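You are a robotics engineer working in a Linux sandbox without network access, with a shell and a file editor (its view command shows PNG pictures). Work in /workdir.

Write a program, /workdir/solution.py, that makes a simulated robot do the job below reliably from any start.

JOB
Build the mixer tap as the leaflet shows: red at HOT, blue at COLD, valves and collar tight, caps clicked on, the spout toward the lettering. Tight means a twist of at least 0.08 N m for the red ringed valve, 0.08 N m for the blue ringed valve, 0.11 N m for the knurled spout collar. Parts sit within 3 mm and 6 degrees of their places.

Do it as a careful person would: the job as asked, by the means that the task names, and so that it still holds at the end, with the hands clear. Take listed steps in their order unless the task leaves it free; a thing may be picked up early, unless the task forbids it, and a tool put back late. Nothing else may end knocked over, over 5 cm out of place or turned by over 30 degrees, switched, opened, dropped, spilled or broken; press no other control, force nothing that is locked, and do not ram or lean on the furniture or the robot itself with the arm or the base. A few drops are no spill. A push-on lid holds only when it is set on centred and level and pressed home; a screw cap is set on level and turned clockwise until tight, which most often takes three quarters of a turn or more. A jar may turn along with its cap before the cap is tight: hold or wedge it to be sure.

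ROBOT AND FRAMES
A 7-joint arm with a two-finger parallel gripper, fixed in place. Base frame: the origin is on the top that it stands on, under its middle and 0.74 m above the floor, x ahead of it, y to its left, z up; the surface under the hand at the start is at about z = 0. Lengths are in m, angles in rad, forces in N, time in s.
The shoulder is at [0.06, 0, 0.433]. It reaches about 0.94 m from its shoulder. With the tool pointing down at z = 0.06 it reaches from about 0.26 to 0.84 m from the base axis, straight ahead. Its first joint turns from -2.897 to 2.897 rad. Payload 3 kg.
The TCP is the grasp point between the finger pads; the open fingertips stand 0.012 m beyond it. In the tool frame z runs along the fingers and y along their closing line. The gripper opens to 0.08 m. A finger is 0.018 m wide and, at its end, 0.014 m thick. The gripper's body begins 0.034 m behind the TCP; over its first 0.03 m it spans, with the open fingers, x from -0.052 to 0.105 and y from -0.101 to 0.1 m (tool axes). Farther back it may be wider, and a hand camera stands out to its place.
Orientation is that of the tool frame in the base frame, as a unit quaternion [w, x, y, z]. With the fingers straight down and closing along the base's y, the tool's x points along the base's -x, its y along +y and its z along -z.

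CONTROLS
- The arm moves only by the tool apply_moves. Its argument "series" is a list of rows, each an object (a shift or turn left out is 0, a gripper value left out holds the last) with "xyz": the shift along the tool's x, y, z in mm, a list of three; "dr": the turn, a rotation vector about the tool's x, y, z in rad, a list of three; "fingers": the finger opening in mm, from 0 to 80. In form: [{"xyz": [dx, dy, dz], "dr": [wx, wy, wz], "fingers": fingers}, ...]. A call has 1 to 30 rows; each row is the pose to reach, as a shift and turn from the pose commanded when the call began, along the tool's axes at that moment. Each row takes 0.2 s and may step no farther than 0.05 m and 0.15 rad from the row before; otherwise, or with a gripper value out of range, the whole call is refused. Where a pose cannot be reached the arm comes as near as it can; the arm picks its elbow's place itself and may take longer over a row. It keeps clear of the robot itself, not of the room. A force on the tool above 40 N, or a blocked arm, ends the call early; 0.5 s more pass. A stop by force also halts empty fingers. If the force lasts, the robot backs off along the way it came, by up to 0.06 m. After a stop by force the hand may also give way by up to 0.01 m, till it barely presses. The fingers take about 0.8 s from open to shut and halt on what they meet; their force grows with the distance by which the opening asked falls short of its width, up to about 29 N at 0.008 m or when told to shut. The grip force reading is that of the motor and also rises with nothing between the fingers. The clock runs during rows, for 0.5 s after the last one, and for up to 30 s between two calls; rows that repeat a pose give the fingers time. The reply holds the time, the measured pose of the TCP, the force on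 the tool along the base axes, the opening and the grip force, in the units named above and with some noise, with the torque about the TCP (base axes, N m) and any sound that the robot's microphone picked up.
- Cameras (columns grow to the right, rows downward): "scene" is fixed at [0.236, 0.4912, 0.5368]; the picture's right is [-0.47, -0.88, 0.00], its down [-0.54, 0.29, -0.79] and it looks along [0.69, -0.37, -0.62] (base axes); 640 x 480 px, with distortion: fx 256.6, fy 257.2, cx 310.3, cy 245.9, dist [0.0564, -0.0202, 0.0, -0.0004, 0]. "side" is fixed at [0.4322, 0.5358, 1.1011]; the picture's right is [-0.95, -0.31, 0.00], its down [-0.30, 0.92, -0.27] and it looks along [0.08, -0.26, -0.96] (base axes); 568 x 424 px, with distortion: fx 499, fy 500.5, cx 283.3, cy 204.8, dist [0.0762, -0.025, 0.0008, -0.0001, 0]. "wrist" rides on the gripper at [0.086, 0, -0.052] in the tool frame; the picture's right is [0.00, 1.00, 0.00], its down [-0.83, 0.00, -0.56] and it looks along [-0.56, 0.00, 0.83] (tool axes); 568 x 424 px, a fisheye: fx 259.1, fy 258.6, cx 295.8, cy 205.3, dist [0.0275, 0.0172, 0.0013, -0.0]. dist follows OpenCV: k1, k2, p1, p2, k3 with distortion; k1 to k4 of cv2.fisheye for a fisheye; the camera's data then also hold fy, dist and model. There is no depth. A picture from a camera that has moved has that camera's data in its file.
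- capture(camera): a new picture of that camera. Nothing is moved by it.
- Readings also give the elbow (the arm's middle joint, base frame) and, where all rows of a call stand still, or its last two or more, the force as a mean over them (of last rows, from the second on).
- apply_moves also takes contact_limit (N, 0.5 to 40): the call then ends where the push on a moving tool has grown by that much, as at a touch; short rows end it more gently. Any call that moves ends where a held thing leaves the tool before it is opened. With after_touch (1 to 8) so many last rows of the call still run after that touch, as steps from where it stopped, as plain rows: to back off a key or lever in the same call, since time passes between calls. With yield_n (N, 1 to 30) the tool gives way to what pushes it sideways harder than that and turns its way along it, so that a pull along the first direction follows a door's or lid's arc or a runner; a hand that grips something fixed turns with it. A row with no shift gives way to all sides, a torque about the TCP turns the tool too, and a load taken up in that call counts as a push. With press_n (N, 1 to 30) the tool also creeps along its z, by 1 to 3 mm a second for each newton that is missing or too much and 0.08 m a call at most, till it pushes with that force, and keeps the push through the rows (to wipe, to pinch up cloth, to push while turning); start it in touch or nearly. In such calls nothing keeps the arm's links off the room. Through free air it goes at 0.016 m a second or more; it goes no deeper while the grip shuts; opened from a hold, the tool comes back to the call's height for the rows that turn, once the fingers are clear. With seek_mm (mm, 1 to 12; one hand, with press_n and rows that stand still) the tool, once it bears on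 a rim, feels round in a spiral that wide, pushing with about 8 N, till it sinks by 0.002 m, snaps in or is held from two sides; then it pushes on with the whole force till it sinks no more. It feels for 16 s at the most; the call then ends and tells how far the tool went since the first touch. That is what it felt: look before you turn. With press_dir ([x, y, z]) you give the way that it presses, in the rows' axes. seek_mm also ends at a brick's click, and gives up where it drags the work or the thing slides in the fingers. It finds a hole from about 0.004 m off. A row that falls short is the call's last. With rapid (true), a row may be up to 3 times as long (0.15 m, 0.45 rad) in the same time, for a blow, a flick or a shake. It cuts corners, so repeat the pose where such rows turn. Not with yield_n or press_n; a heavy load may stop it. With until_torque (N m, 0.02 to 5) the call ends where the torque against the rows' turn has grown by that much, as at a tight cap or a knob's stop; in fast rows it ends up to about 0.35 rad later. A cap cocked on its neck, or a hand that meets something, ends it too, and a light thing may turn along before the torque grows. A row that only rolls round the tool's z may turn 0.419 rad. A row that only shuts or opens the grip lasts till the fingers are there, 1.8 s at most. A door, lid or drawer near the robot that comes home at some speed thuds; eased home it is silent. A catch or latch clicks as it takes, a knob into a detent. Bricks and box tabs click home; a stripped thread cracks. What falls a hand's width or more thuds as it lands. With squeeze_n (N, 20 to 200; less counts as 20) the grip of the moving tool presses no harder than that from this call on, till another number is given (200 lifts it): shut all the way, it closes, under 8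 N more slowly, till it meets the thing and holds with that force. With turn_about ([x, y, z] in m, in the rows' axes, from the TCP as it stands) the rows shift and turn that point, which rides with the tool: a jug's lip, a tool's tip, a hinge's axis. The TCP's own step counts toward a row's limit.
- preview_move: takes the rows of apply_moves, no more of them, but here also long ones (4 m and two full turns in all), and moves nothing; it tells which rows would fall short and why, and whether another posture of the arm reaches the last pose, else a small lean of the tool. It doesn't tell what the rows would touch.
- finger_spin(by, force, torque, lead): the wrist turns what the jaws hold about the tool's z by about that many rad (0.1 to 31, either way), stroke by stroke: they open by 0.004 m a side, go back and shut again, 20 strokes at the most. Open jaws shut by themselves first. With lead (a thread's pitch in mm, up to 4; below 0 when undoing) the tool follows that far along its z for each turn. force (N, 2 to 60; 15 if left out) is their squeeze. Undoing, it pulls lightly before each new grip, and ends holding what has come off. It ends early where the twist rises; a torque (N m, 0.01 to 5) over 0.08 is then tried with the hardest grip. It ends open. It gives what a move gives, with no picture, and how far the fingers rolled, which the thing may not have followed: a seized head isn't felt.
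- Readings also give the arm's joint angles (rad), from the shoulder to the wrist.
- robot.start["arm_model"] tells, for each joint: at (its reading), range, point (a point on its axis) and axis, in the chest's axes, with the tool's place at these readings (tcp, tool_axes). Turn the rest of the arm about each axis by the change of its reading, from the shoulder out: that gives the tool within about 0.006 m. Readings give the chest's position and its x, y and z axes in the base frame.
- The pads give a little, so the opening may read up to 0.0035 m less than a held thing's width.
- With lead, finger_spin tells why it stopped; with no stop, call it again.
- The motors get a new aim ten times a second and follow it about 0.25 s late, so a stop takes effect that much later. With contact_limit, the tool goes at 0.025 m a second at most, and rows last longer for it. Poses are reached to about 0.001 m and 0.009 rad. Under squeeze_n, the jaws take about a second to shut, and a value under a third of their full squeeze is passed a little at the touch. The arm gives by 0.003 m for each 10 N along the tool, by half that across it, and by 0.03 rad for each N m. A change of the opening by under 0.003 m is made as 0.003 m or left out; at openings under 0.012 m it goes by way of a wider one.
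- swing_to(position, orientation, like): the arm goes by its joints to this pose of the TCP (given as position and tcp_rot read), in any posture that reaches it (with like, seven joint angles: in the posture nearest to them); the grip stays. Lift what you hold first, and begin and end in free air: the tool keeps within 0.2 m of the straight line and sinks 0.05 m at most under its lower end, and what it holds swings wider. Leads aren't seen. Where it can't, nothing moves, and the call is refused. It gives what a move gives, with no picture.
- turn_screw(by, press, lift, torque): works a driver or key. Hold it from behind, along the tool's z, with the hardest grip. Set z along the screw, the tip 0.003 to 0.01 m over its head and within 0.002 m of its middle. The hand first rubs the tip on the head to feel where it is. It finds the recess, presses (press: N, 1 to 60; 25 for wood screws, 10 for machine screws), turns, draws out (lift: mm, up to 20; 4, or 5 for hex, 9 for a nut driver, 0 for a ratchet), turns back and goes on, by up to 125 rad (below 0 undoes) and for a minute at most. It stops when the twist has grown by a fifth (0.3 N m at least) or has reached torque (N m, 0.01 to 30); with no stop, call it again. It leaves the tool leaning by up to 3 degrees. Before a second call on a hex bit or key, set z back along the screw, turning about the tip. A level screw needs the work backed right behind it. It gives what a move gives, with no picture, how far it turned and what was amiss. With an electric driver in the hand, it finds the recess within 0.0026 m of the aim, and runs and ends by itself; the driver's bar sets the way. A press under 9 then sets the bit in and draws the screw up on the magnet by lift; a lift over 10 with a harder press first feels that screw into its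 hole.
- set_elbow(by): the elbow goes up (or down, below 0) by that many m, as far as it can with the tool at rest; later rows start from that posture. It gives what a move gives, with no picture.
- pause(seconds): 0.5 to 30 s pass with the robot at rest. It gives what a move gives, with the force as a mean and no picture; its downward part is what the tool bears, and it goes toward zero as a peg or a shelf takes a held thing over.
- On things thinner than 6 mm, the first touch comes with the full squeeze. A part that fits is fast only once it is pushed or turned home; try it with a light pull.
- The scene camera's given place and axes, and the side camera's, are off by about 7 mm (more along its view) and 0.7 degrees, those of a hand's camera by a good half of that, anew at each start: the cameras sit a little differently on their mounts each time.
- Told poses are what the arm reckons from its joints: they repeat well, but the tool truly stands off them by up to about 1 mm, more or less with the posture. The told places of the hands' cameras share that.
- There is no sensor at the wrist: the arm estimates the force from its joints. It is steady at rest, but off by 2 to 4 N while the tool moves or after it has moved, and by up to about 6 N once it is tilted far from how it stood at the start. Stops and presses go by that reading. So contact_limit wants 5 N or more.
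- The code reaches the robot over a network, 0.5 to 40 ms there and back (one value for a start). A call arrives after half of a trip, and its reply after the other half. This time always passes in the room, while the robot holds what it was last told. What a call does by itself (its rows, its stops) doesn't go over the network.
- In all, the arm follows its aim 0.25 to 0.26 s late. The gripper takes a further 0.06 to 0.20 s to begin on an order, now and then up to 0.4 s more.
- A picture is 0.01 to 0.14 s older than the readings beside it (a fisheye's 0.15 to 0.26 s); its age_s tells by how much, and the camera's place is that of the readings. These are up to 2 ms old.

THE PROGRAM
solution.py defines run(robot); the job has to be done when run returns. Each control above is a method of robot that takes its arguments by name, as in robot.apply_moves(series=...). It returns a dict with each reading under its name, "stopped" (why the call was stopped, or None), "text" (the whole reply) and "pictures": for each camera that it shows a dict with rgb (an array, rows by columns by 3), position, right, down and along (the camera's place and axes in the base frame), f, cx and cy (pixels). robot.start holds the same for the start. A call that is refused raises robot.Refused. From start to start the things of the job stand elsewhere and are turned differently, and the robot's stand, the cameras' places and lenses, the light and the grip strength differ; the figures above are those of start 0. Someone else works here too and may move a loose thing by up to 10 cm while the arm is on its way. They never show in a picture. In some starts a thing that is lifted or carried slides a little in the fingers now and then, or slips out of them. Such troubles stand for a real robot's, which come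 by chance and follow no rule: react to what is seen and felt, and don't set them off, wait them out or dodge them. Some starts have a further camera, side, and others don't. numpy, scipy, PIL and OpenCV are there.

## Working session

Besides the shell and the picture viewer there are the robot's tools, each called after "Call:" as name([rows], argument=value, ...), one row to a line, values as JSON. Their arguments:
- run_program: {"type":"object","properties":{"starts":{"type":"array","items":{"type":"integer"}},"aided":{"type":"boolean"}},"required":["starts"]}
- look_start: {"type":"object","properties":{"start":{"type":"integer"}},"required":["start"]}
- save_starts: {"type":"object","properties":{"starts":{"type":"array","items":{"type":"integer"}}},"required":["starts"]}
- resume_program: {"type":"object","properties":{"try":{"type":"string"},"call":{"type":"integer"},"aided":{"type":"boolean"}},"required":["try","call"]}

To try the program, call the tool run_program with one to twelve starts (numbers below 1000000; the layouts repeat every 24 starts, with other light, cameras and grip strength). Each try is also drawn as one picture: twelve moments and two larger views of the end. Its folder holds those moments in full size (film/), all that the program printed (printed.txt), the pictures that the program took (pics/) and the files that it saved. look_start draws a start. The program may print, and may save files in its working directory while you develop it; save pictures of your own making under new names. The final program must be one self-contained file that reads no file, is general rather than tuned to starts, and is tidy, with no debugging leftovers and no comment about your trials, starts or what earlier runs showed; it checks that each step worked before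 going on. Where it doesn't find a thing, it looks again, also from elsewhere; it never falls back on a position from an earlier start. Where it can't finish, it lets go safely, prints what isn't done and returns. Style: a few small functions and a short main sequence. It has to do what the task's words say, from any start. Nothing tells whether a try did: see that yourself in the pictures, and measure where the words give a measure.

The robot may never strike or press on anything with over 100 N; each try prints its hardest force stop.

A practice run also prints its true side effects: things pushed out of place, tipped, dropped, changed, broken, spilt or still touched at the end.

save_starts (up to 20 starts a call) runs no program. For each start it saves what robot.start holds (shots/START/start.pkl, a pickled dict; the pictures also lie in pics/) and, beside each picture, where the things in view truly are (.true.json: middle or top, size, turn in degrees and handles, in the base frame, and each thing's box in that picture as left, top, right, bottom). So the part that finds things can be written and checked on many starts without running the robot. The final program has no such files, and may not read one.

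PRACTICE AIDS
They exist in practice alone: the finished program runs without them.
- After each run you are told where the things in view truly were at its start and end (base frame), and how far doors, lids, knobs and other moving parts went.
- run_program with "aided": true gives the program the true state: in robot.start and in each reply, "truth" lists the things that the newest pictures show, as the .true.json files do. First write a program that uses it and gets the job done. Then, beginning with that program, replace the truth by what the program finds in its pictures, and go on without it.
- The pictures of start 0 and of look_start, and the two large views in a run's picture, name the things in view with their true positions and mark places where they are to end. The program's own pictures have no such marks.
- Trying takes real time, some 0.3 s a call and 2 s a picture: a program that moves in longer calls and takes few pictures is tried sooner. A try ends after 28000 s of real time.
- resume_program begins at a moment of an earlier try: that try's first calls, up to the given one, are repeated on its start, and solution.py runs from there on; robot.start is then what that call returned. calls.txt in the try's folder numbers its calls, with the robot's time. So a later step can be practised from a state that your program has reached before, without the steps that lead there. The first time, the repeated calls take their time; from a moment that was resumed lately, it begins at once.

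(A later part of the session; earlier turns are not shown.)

View /workdir/tmp/sc1.png

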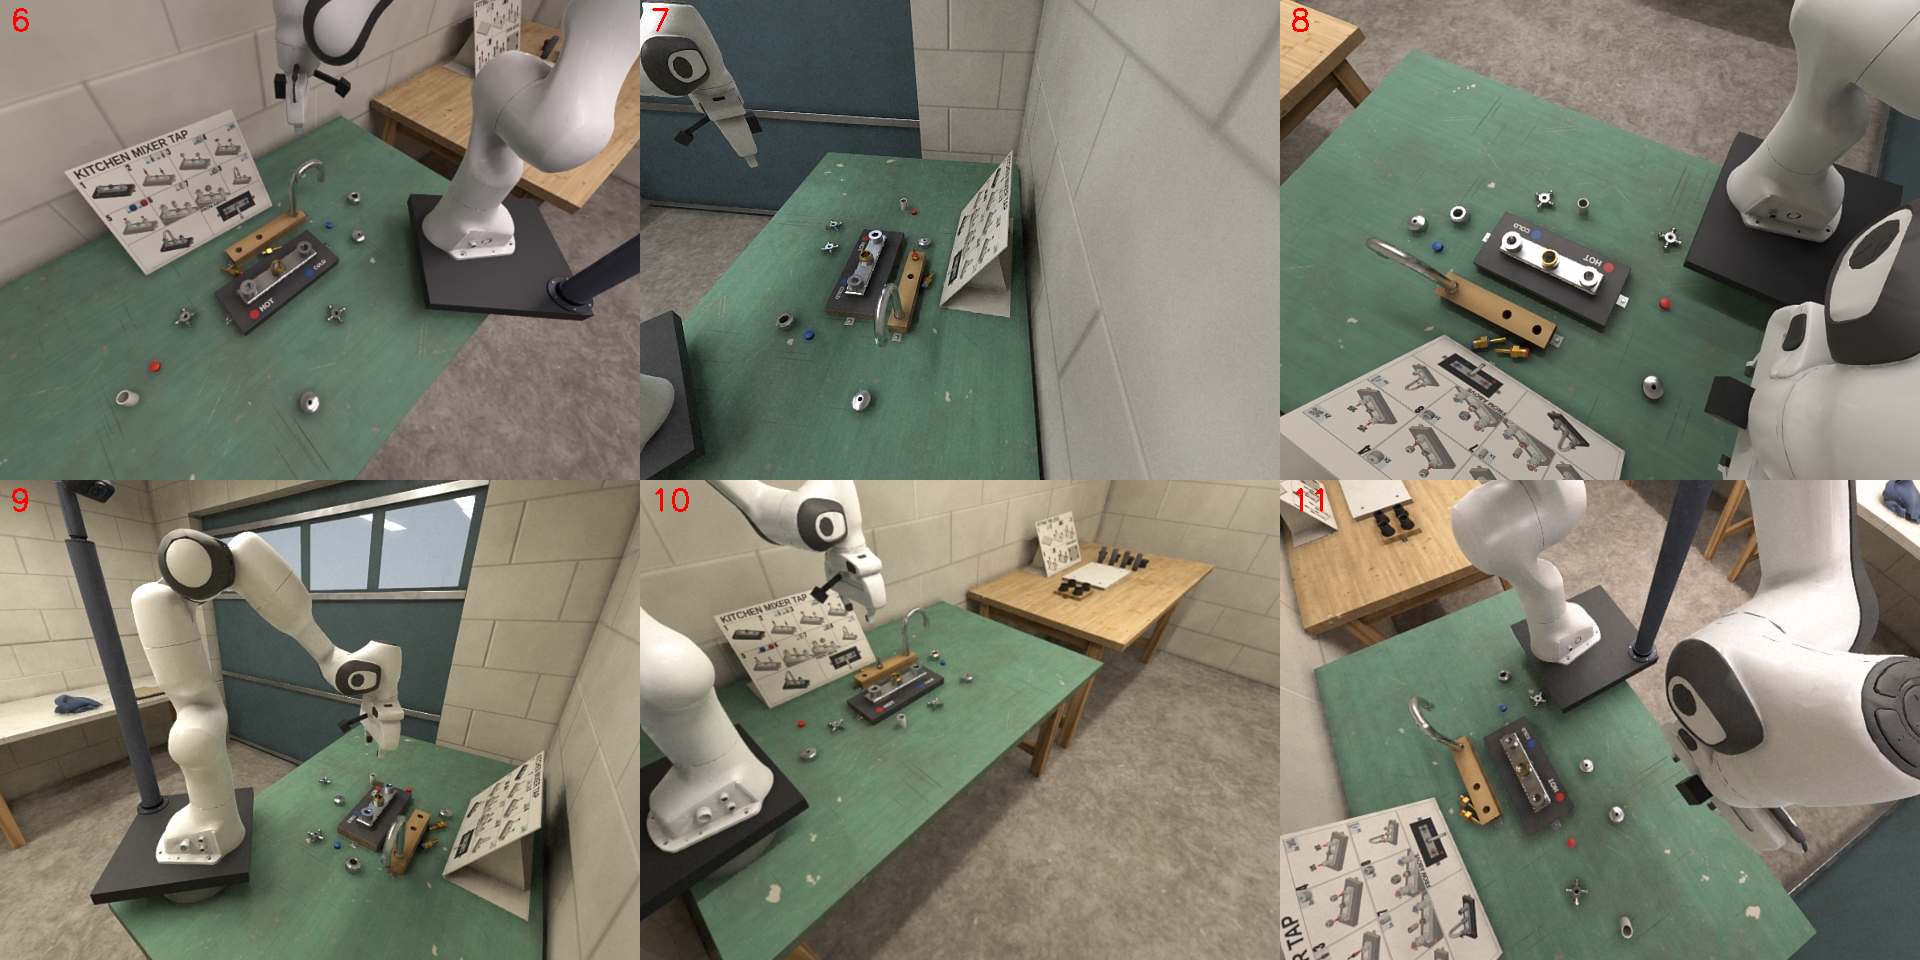

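View /workdir/tmp/sc2.png

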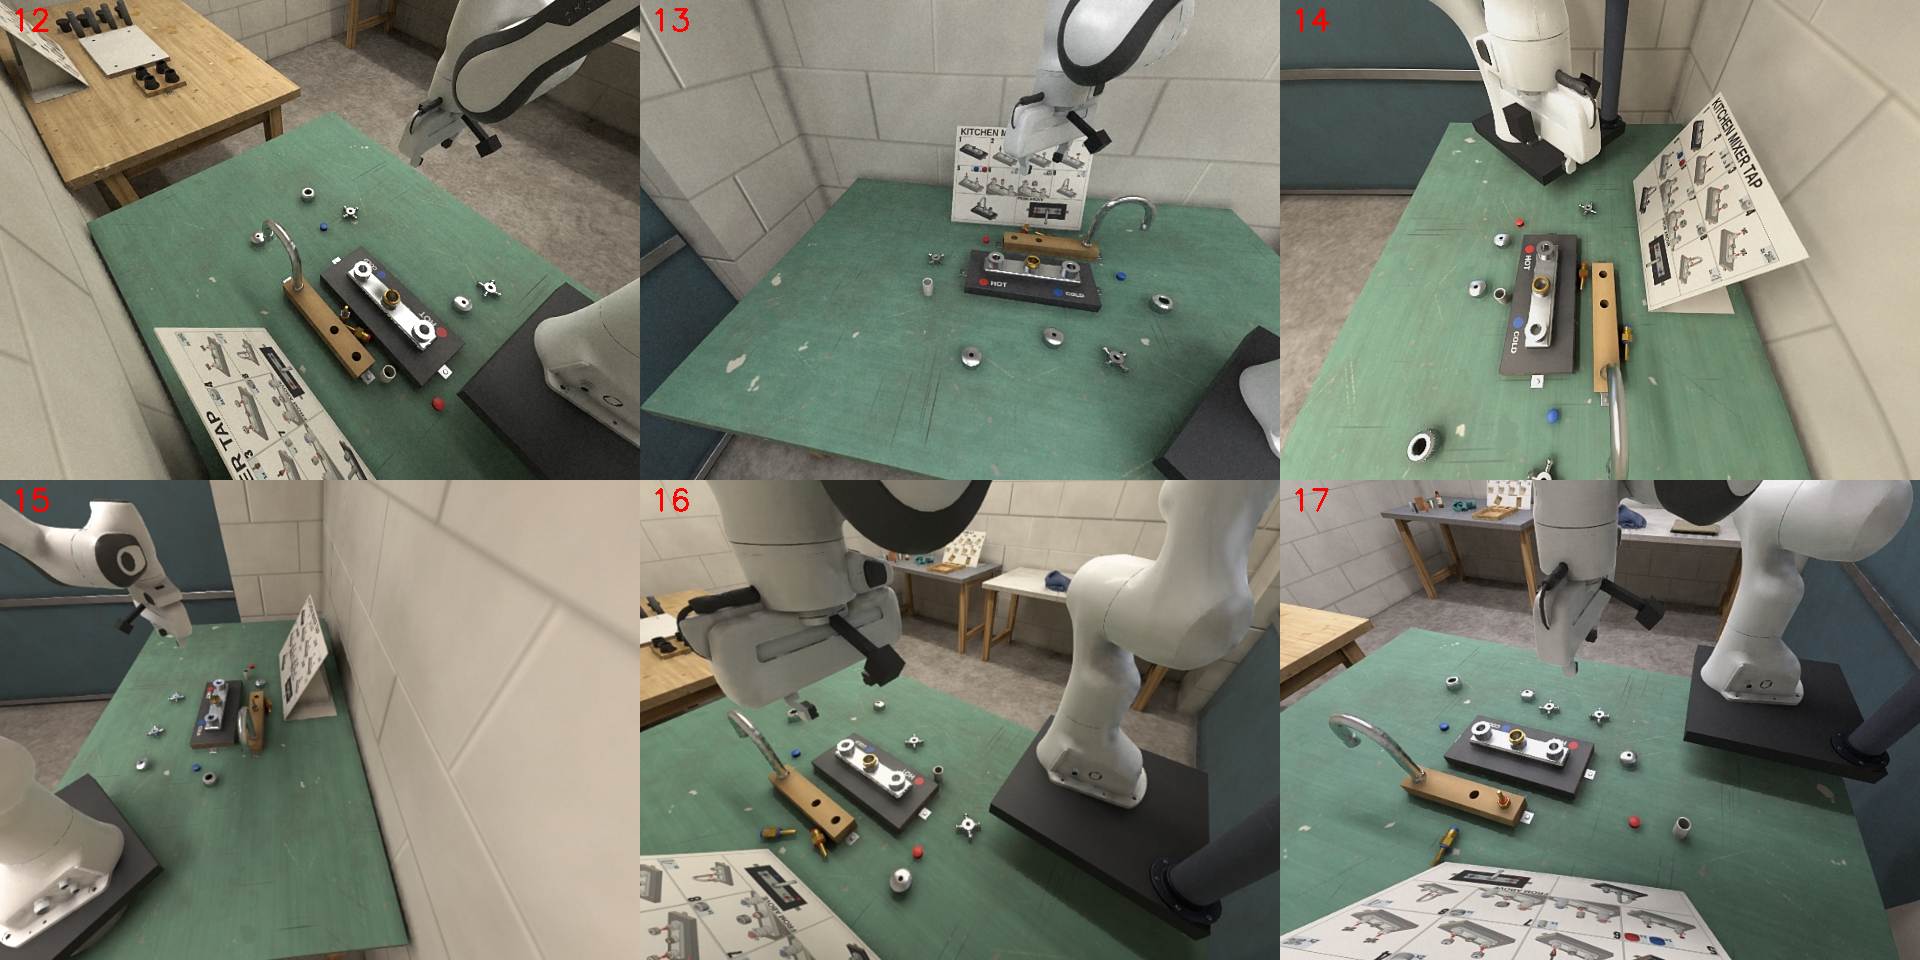

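View /workdir/tmp/sc3.png

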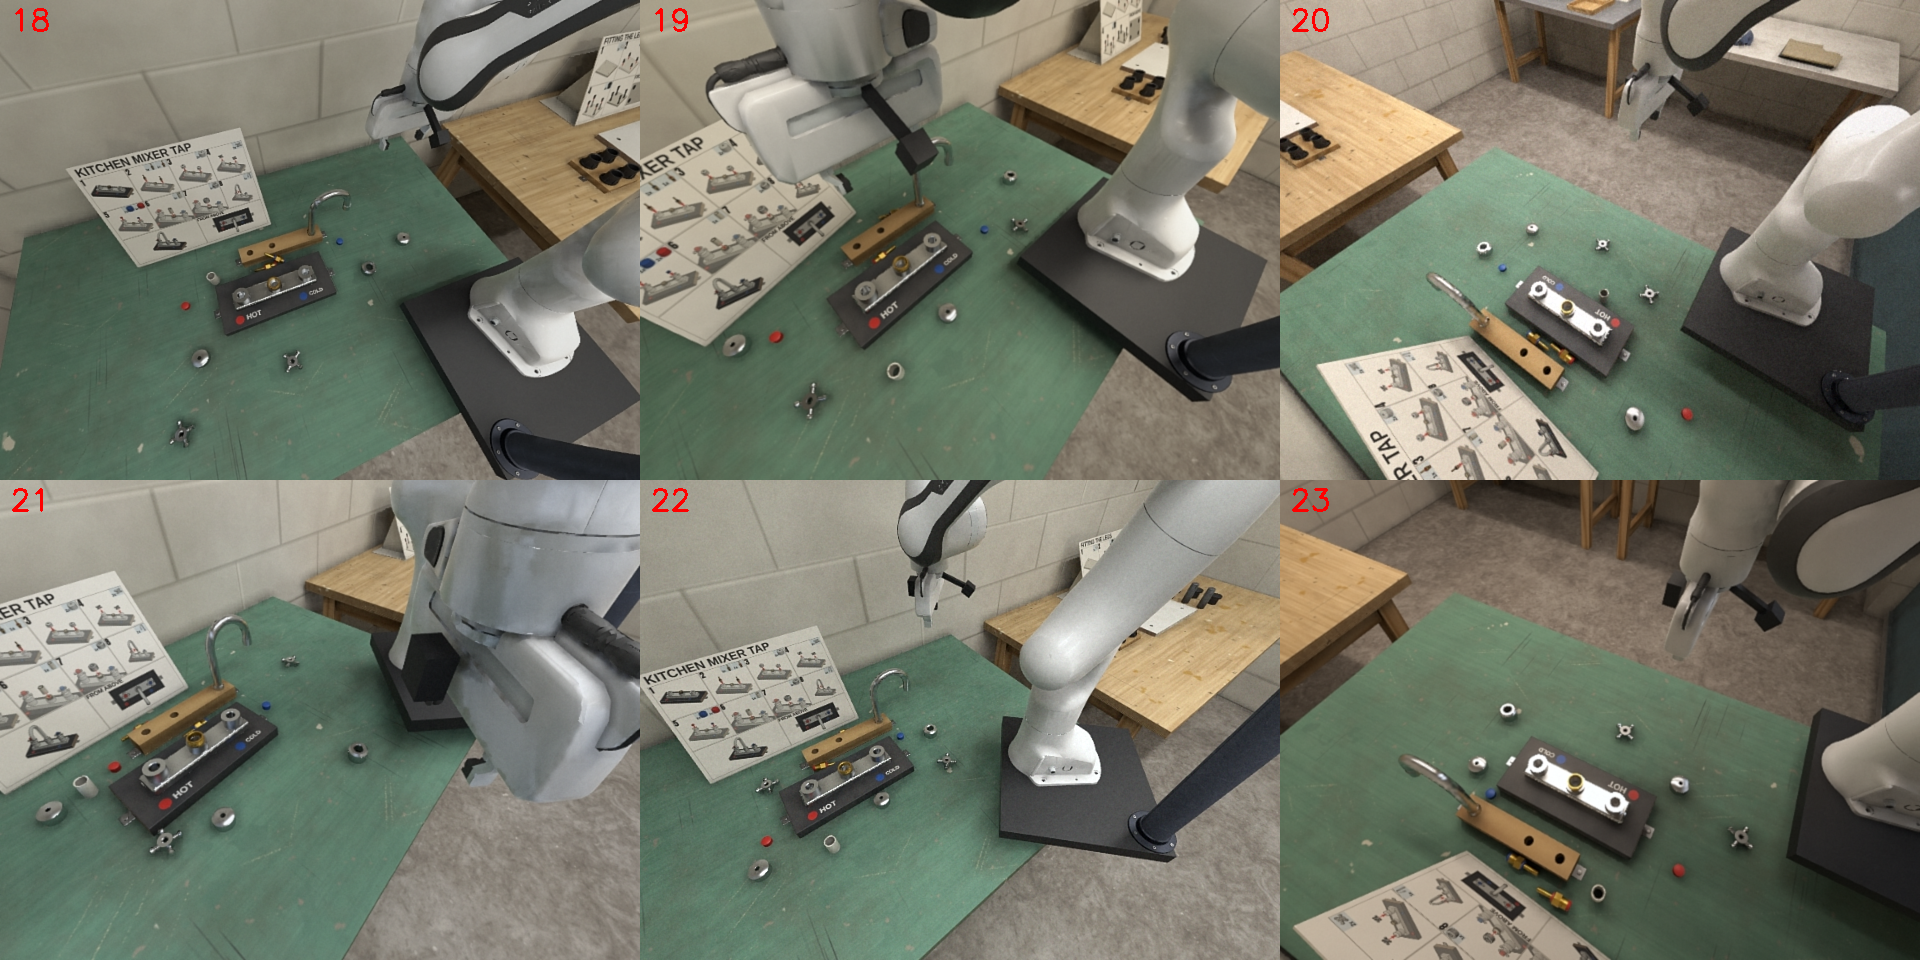

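```bash
cd /workdir; cat > tmp/lib0.py <<'E'
import numpy as np, cv2, pickle, time
from scipy.spatial.transform import Rotation as Rot
def quat2R(q): return Rot.from_quat([q[1],q[2],q[3],q[0]]).as_matrix()
def R2quat(R):
    x,y,z,w=Rot.from_matrix(R).as_quat(); return [float(w),float(x),float(y),float(z)]
def unit(v): v=np.asarray(v,float); return v/np.linalg.norm(v)
def frame(z,x):
    z=unit(z); x=unit(np.asarray(x,float)-np.dot(x,z)*z); return np.column_stack([x,np.cross(z,x),z])
CAM_P=np.array([0.086,0,-0.052]); CAM_R=np.column_stack([[0,1,0],[-0.8272,0,-0.5618],[-0.5618,0,0.8272]])
def cam_pose(eye,target,down):
    al=unit(np.asarray(target)-eye); dn=unit(np.asarray(down,float)-np.dot(down,al)*al); C=np.column_stack([np.cross(dn,al),dn,al])
    R=C@CAM_R.T; return np.asarray(eye)-R@CAM_P,R
class Arm:
    def __init__(s,robot): s.r=robot; s.take(robot.start)
    def take(s,o): s.o=o; s.p=np.array(o['position']); s.R=quat2R(o['tcp_rot']); return o
    def go(s,p,R=None,fingers=None,step=0.04,**kw):
        R=s.R if R is None else R
        for _ in range(4):
            d=s.R.T@(np.asarray(p)-s.p); w=Rot.from_matrix(s.R.T@R).as_rotvec()
            n=max(1,int(np.ceil(max(np.linalg.norm(d)/step,np.linalg.norm(w)/0.14))))
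            rows=[dict(xyz=(d*1000*k/n).tolist(),dr=(w*k/n).tolist()) for k in range(1,min(n,30)+1)]
            if fingers is not None: rows[0]['fingers']=fingers
            s.take(s.r.apply_moves(series=rows,**kw))
            if n<=30 or s.o['stopped']: break
        return s.o
E
cat tmp/lib0.py > solution.py; cat >> solution.py <<'E'
def run(robot):
    a=Arm(robot)
    print(robot.start.get('truth'))
    # leaflet of layout 10
    n=unit([0,-1,0.5]); up=unit([0,0.5,1])
    c=np.array([0.47,0.43,0.14])
    a.go(a.p+[0,0,0.08])
    for dx,du,dist in [(0,0,0.26),(-0.12,0.05,0.15),(0,0.05,0.15),(0.12,0.05,0.15),(0.12,-0.03,0.15),(0,-0.03,0.15),(-0.12,-0.03,0.15)]:
        t=c+[dx,0,0]+du*up
        p,R=cam_pose(t+dist*unit([0,-1,0.9]),t,[0,0,1])
        o=a.go(p,R); print(p,o['text']); print(list(o['pictures']))
        o=robot.capture(camera='wrist')
    print(o['text'], o.keys())
E
```

```text
(no output)
```

Call:
run_program(starts=[10], aided=true)

```text
start 10: the program ran to its end; ended at 12 s after 15 calls; force stops 0; side effects: none; picture: runs/003_start10/film.png
truly, at the start (base frame, m): valve shroud middle [0.241, 0.072, 0.012], turned 129.0 degrees; cross handle middle [0.359, 0.125, 0.009], turned -63.0 degrees; valve shroud middle [0.833, 0.002, 0.012], turned 47.0 degrees; cross handle middle [0.646, -0.019, 0.009], turned -143.0 degrees; spout bush middle [0.503, -0.015, 0.02], turned 148.0 degrees; swan neck spout middle [0.816, 0.255, 0.106], turned 90.0 degrees; red ringed valve middle [0.615, 0.307, 0.011], turned 55.0 degrees; red handle cap middle [0.29, 0.213, 0.007], turned 149.0 degrees; blue ringed valve middle [0.63, 0.255, 0.051], turned 0.0 degrees; blue handle cap middle [0.851, 0.147, 0.007], turned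 -161.0 degrees; knurled spout collar middle [0.857, 0.2, 0.014], turned -7.0 degrees; leaflet middle [0.47, 0.45, 0.133], turned -1.0 degrees
truly, at the end (base frame, m): valve shroud middle [0.241, 0.072, 0.012], turned 129.0 degrees; cross handle middle [0.359, 0.125, 0.009], turned -63.0 degrees; valve shroud middle [0.833, 0.002, 0.012], turned 47.0 degrees; cross handle middle [0.646, -0.019, 0.009], turned -143.0 degrees; spout bush middle [0.503, -0.015, 0.02], turned 148.0 degrees; swan neck spout middle [0.816, 0.255, 0.106], turned 90.0 degrees; red ringed valve middle [0.615, 0.307, 0.011], turned 55.0 degrees; red handle cap middle [0.29, 0.213, 0.007], turned 149.0 degrees; blue ringed valve middle [0.63, 0.255, 0.051], turned 0.0 degrees; blue handle cap middle [0.851, 0.147, 0.007], turned -161.0 degrees; knurled spout collar middle [0.857, 0.2, 0.014], turned -7.0 degrees; leaflet middle [0.47, 0.45, 0.133], turned -1.0 degrees
n: [0.0, 0.0001, 0.4331]
chest axes: [[1.0, 0.0, 0.0], [0.0, 1.0, 0.0], [0.0, 0.0, 1.0]]
[]
[0.47       0.43679777 0.25513311] clock: 6.8
position: [0.4703, 0.436, 0.254]
tcp_rot: [0.083, -0.7, 0.704, 0.09]
contact_force: [-1.4, -0.3, 1.0]
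torque: [-0.18, -0.28, 0.13]
width: 0.08
grip_force: 0.1
joint angles: [0.579, 0.349, 0.22, 2.161, 0.225, 0.482, -0.976]
elbow: [0.2039, 0.1162, 0.702]
joints allow a turn about the tool's z of: [3.316, -3.491]
chest position: [0.0, 0.0001, 0.4331]
chest axes: [[1.0, -0.0001, 0.0], [0.0001, 1.0, 0.0], [0.0, 0.0, 1.0]]
[]
[0.59       0.43679777 0.25513311] clock: 7.9
position: [0.5904, 0.4371, 0.2561]
tcp_rot: [-0.083, 0.705, -0.7, -0.082]
contact_force: [0.3, 0.4, 1.3]
torque: [-0.19, -0.27, 0.14]
width: 0.08
grip_force: 0.1
joint angles: [0.538, 0.567, 0.138, 1.782, 0.18, 0.66, -1.063]
elbow: [0.259, 0.1321, 0.6561]
joints allow a turn about the tool's z of: [3.491, -3.142]
chest position: [0.0, 0.0001, 0.4331]
chest axes: [[1.0, 0.0, 0.0], [0.0, 1.0, 0.0], [0.0, 0.0, 1.0]]
[]
[0.59       0.40102068 0.18357893] clock: 9.1
position: [0.5889, 0.4016, 0.1843]
tcp_rot: [0.088, -0.701, 0.703, 0.084]
contact_force: [1.0, 0.7, 1.1]
torque: [-0.12, -0.04, 0.16]
width: 0.08
grip_force: 0.1
joint angles: [0.475, 0.648, 0.164, 1.869, 0.211, 0.497, -1.148]
elbow: [0.281, 0.1289, 0.6361]
joints allow a turn about the tool's z of: [3.665, -3.142]
chest position: [0.0, 0.0001, 0.4331]
chest axes: [[1.0, 0.0, 0.0], [0.0, 1.0, 0.0], [0.0, 0.0, 1.0]]
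[]
[0.47       0.40102068 0.18357893] clock: 10.2
position: [0.4702, 0.4013, 0.1841]
tcp_rot: [0.089, -0.701, 0.703, 0.084]
contact_force: [1.0, 1.2, 0.7]
torque: [-0.21, -0.05, 0.08]
width: 0.08
grip_force: 0.2
joint angles: [0.552, 0.456, 0.215, 2.238, 0.283, 0.297, -1.094]
elbow: [0.2311, 0.126, 0.6809]
joints allow a turn about the tool's z of: [3.665, -3.491]
chest position: [0.0, 0.0001, 0.4331]
chest axes: [[1.0, 0.0, 0.0], [0.0, 1.0, 0.0], [0.0, 0.0, 1.0]]
[]
[0.35       0.40102068 0.18357893] clock: 11.6
position: [0.3501, 0.4009, 0.1831]
tcp_rot: [0.084, -0.701, 0.703, 0.084]
contact_force: [0.7, 1.9, 1.2]
torque: [-0.31, -0.12, 0.21]
width: 0.08
grip_force: 0.0
joint angles: [0.639, 0.318, 0.312, 2.515, 0.344, 0.14, -0.976]
elbow: [0.184, 0.1241, 0.7091]
joints allow a turn about the tool's z of: [3.491, -3.84]
chest position: [0.0, 0.0001, 0.4331]
chest axes: [[1.0, 0.0, 0.0], [0.0, 1.0, 0.0], [0.0, 0.0, 1.0]]
[]
taken dict_keys(['stopped', 'text', 'taken', 'truth', 'pictures'])
```

```bash
cd /workdir; ls runs/003_start10 runs/003_start10/*/; cat runs/003_start10/calls.txt | cut -c1-200; python3 -c "
import cv2,glob,numpy as np
f=sorted(glob.glob('runs/003_start10/pics/*wrist.png'));print(f)
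im=[cv2.imread(x) for x in f][-7:]
cv2.imwrite('tmp/a.png',cv2.resize(im[0],None,fx=2.5,fy=2.5,interpolation=cv2.INTER_CUBIC))
cv2.imwrite('tmp/b.png',np.vstack([np.hstack(im[1:4]),np.hstack(im[4:7][::-1])]))
"
```

```text
runs/003_start10:
calls.txt
film
film.png
pics
printed.txt
solution.py

runs/003_start10/film/:
00_0s.png
01_0s.png
02_6s.png
03_6s.png
04_6s.png
05_6s.png
06_12s.png
07_12s.png
08_12s.png
09_12s.png
10_12s.png
11_12s.png

runs/003_start10/pics/:
000_scene.json
000_scene.png
000_side.json
000_side.png
000_wrist.json
000_wrist.png
003_wrist.json
003_wrist.png
006_wrist.json
006_wrist.png
008_wrist.json
008_wrist.png
010_wrist.json
010_wrist.png
012_wrist.json
012_wrist.png
014_wrist.json
014_wrist.png
017_wrist.json
017_wrist.png
1 1.1 s apply_moves
2 4.1 s apply_moves
3 4.1 s capture
4 5.6 s apply_moves
5 5.7 s capture
6 6.8 s apply_moves
7 6.8 s capture
8 7.9 s apply_moves
9 8.0 s capture
10 9.1 s apply_moves
11 9.1 s capture
12 10.2 s apply_moves
13 10.3 s capture
14 11.6 s apply_moves
15 11.6 s capture
['runs/003_start10/pics/000_wrist.png', 'runs/003_start10/pics/003_wrist.png', 'runs/003_start10/pics/006_wrist.png', 'runs/003_start10/pics/008_wrist.png', 'runs/003_start10/pics/010_wrist.png', 'runs/003_start10/pics/012_wrist.png', 'runs/003_start10/pics/014_wrist.png', 'runs/003_start10/pics/017_wrist.png']
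```

View /workdir/tmp/a.png

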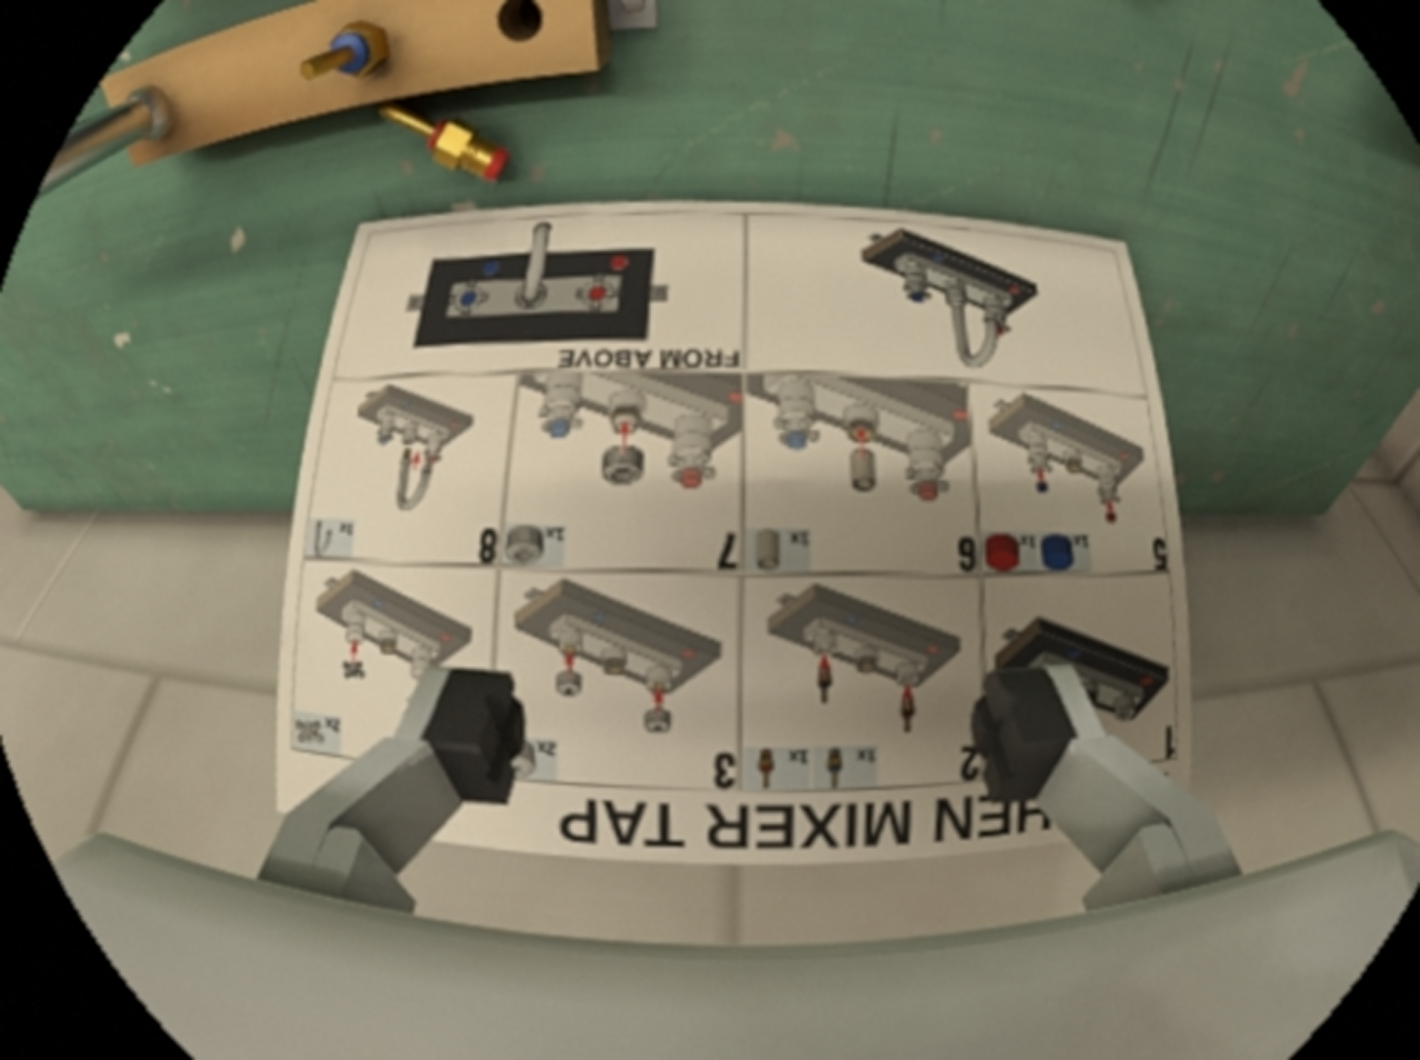

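View /workdir/tmp/b.png

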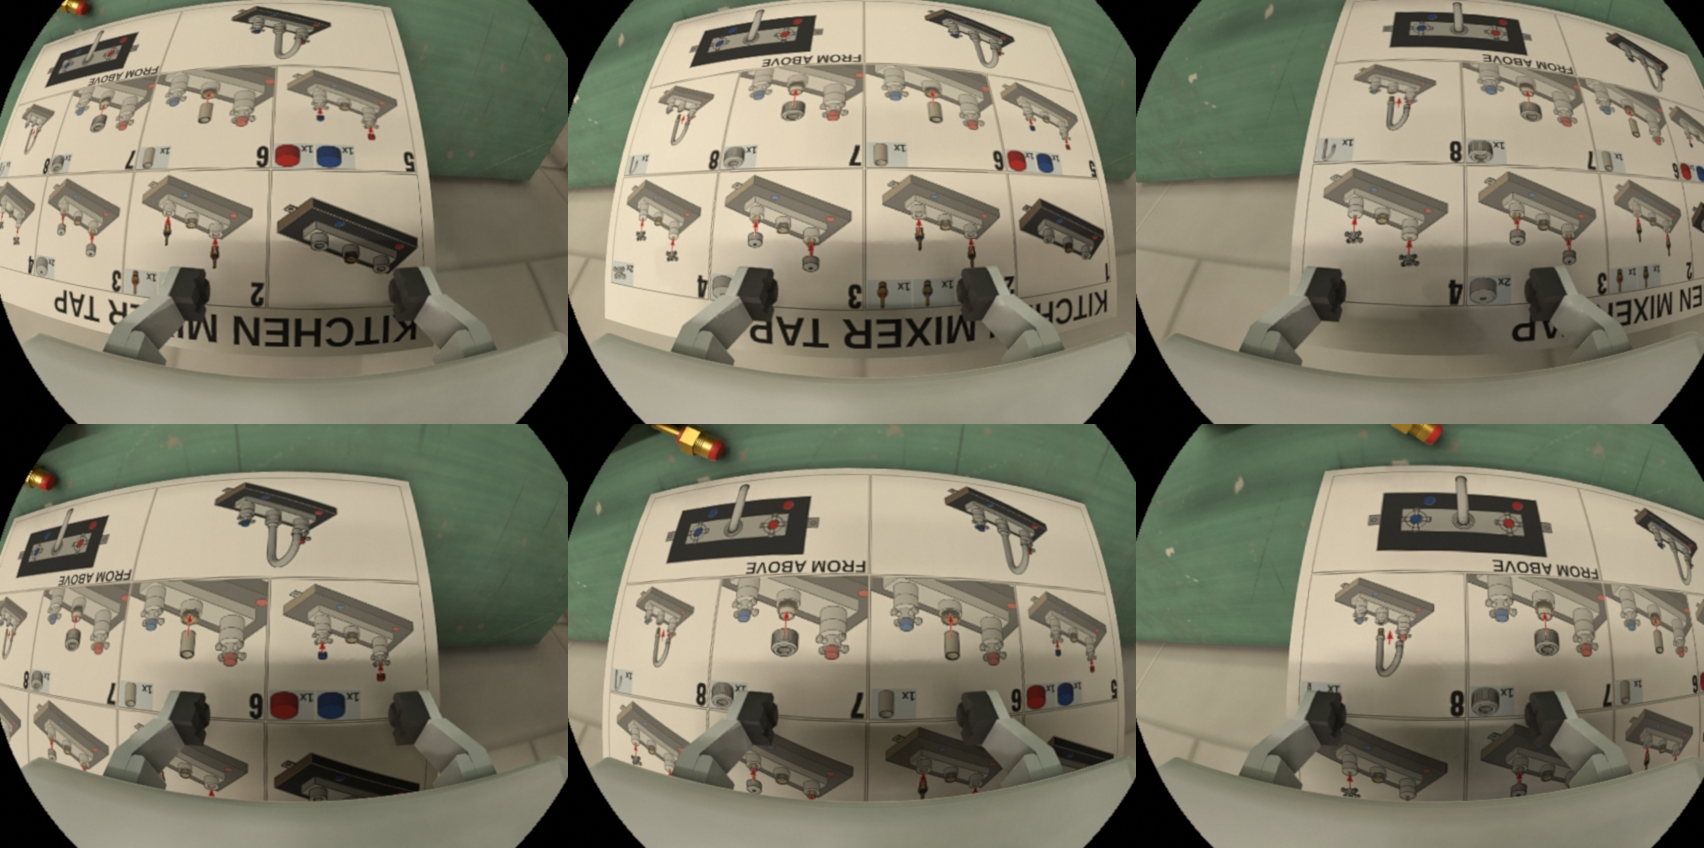

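```bash
cd /workdir; cat > tmp/vis.py <<'E'
import numpy as np, cv2, json, glob, pickle
def load(path):
    path=path.replace('.png','')
    p=json.load(open(path+'.json'))
    for k in('position','right','down','along','dist'): p[k]=np.array(p[k],float)
    p['rgb']=cv2.imread(path+'.png')[:,:,::-1].copy(); return p
def project(pic,P):
    q=(np.asarray(P,float)-pic['position'])@np.column_stack([pic['right'],pic['down'],pic['along']])
    x,y,z=q[...,0],q[...,1],q[...,2]; k=pic['dist']
    if pic['model']=='fisheye':
        r=np.hypot(x,y)+1e-12; t=np.arctan2(r,z); s=t*(1+k[0]*t**2+k[1]*t**4+k[2]*t**6+k[3]*t**8)/r; u,v=x*s,y*s
    else:
        z=np.maximum(z,1e-3); x=x/z;y=y/z;r=np.minimum(x*x+y*y,3); s=1+k[0]*r+k[1]*r*r+k[4]*r**3
        u=x*s+2*k[2]*x*y+k[3]*(r+2*x*x); v=y*s+k[2]*(r+2*y*y)+2*k[3]*x*y
    return np.stack([pic['f']*u+pic['cx'],pic['fy']*v+pic['cy']],-1)
def ray(pic,uv):
    uv=np.asarray(uv,float); K=np.array([[pic['f'],0,pic['cx']],[0,pic['fy'],pic['cy']],[0,0,1]])
    a=uv.reshape(-1,1,2)
    n=cv2.fisheye.undistortPoints(a,K,pic['dist'][:4]) if pic['model']=='fisheye' else cv2.undistortPoints(a,K,pic['dist'])
    n=n.reshape(-1,2); d=n[:,:1]*pic['right']+n[:,1:]*pic['down']+pic['along']
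    return (d/np.linalg.norm(d,axis=1,keepdims=True)).reshape(uv.shape[:-1]+(3,))
def hit(pic,uv,z):
    d=ray(pic,uv); return pic['position']+d*((z-pic['position'][2])/d[...,2:])
def warp(pic,c,ex,ey,w,h,res,interp=cv2.INTER_CUBIC):
    a=(np.arange(int(w/res))+.5)*res-w/2; b=(np.arange(int(h/res))+.5)*res-h/2
    P=np.asarray(c)+a[None,:,None]*np.asarray(ex,float)+b[:,None,None]*np.asarray(ey,float)
    uv=project(pic,P).astype(np.float32); return cv2.remap(pic['rgb'],uv[...,0],uv[...,1],interp)
def save(n,im): cv2.imwrite(f'/workdir/tmp/{n}.png',np.ascontiguousarray(im[:,:,::-1]))
def tile(ims,n):
    ims=list(ims); h=max(i.shape[0] for i in ims); w=max(i.shape[1] for i in ims)
    ims=[cv2.copyMakeBorder(i,0,h-i.shape[0],0,w-i.shape[1],cv2.BORDER_CONSTANT) for i in ims]
    while len(ims)%n: ims.append(np.zeros_like(ims[0]))
    return np.vstack([np.hstack(ims[i:i+n]) for i in range(0,len(ims),n)])
def facing(pic,c,size,res=None,px=400):
    al=np.asarray(c)-pic['position']; al/=np.linalg.norm(al); ex=np.cross(al,[0,0,1.]); 
    ex=ex/np.linalg.norm(ex) if np.linalg.norm(ex)>.2 else pic['right']; ey=np.cross(al,ex)
    return warp(pic,c,ex,ey,size,size,size/px)
E
cat tmp/lib0.py > solution.py; cat >> solution.py <<'E'
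def run(robot):
    a=Arm(robot)
    a.go(a.p+[0,0,0.03])
    def look(t,dirv,dist,down=None):
        t=np.array(t,float); dirv=unit(dirv)
        p,R=cam_pose(t+dist*dirv,t,[0,0,1] if down is None else down)
        print(np.round(p,3))
        o=a.go([a.p[0],a.p[1],max(a.p[2],0.26)]); o=a.go([p[0],p[1],max(p[2],.26)],R); o=a.go(p,R); robot.pause(seconds=0.5); robot.capture(camera='wrist'); print(o['stopped'],a.p)
    def top(t,back,h,yaw):
        x=np.array([np.cos(yaw),np.sin(yaw),0]); R=frame([0,0,-1],x); p=np.array([t[0],t[1],h])+back*x
        o=a.go([a.p[0],a.p[1],max(a.p[2],0.26)]); o=a.go([p[0],p[1],max(p[2],.26)],R); o=a.go(p,R); robot.pause(seconds=0.5); robot.capture(camera='wrist'); print(o['stopped'],a.p)
    top([0.63,0.13],0,0.2,np.pi)
    for t,h in [([0.55,0.125],0.085),([0.63,0.125],0.085),([0.71,0.125],0.085)]:
        top(t,-0.07,h,-np.pi/2)
        top(t,0.02,h,-np.pi/2)
    for t,h in [([0.359,0.125],0.04),([0.503,-0.015],0.06),([0.833,0.002],0.045),([0.29,0.213],0.03)]:
        top(t,-0.07,h,np.pi)
        top(t,0.02,h,np.pi)
    top([0.615,0.307],0.0,0.11,np.pi)
    top([0.615,0.307],-0.05,0.11,np.pi)
E
```

```text
(no output)
```

Call:
run_program(starts=[10], aided=true)

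```text
start 10: the program ran to its end; ended at 103 s after 86 calls; force stops 2, the hardest at 40 N; side effects: none; picture: runs/004_start10/film.png
truly, at the start (base frame, m): valve shroud middle [0.241, 0.072, 0.012], turned 129.0 degrees; cross handle middle [0.359, 0.125, 0.009], turned -63.0 degrees; valve shroud middle [0.833, 0.002, 0.012], turned 47.0 degrees; cross handle middle [0.646, -0.019, 0.009], turned -143.0 degrees; spout bush middle [0.503, -0.015, 0.02], turned 148.0 degrees; swan neck spout middle [0.816, 0.255, 0.106], turned 90.0 degrees; red ringed valve middle [0.615, 0.307, 0.011], turned 55.0 degrees; red handle cap middle [0.29, 0.213, 0.007], turned 149.0 degrees; blue ringed valve middle [0.63, 0.255, 0.051], turned 0.0 degrees; blue handle cap middle [0.851, 0.147, 0.007], turned -161.0 degrees; knurled spout collar middle [0.857, 0.2, 0.014], turned -7.0 degrees; leaflet middle [0.47, 0.45, 0.133], turned -1.0 degrees
truly, at the end (base frame, m): valve shroud middle [0.241, 0.072, 0.012], turned 129.0 degrees; cross handle middle [0.359, 0.125, 0.009], turned -63.0 degrees; valve shroud middle [0.833, 0.002, 0.012], turned 47.0 degrees; cross handle middle [0.646, -0.019, 0.009], turned -143.0 degrees; spout bush middle [0.503, -0.015, 0.02], turned 148.0 degrees; swan neck spout middle [0.816, 0.255, 0.106], turned 90.0 degrees; red ringed valve middle [0.615, 0.307, 0.011], turned 55.0 degrees; red handle cap middle [0.29, 0.213, 0.007], turned 149.0 degrees; blue ringed valve middle [0.63, 0.255, 0.051], turned 0.0 degrees; blue handle cap middle [0.851, 0.147, 0.007], turned -161.0 degrees; knurled spout collar middle [0.857, 0.2, 0.014], turned -7.0 degrees; leaflet middle [0.47, 0.45, 0.133], turned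 -1.0 degrees
None [0.6301 0.1302 0.1997]
None [0.5487 0.1941 0.0856]
stopped in row 5: the force on the tool passed its limit at 40 N (the readings are from after the stop); the commanded pose is now the measured one [0.5508 0.1052 0.0925]
None [0.6296 0.1953 0.0858]
stopped in row 5: the force on the tool passed its limit at 40 N (the readings are from after the stop); the commanded pose is now the measured one [0.6297 0.1051 0.0923]
None [0.7097 0.1955 0.0842]
None [0.7098 0.1054 0.0851]
None [0.4287 0.1264 0.0398]
None [0.3385 0.1263 0.0395]
None [ 0.5728 -0.015   0.0602]
None [ 0.4824 -0.0165  0.0604]
None [ 8.674e-01 -4.000e-04  2.481e-01]
None [0.8125 0.0033 0.0455]
None [0.3595 0.2139 0.0308]
None [0.2701 0.2142 0.0308]
None [0.6155 0.3076 0.1103]
None [0.6653 0.3081 0.1103]
```

```bash
cd /workdir; cat > tmp/a.py <<'E'
from vis import *
f=sorted(glob.glob('/workdir/runs/004_start10/pics/*wrist.png'))[1:]
P=[load(x) for x in f]
save('a',tile([p['rgb'] for p in P[:9]],3))
save('b',tile([p['rgb'] for p in P[9:]],3))
E
cd tmp; python3 a.py
```

```text
(no output)
```

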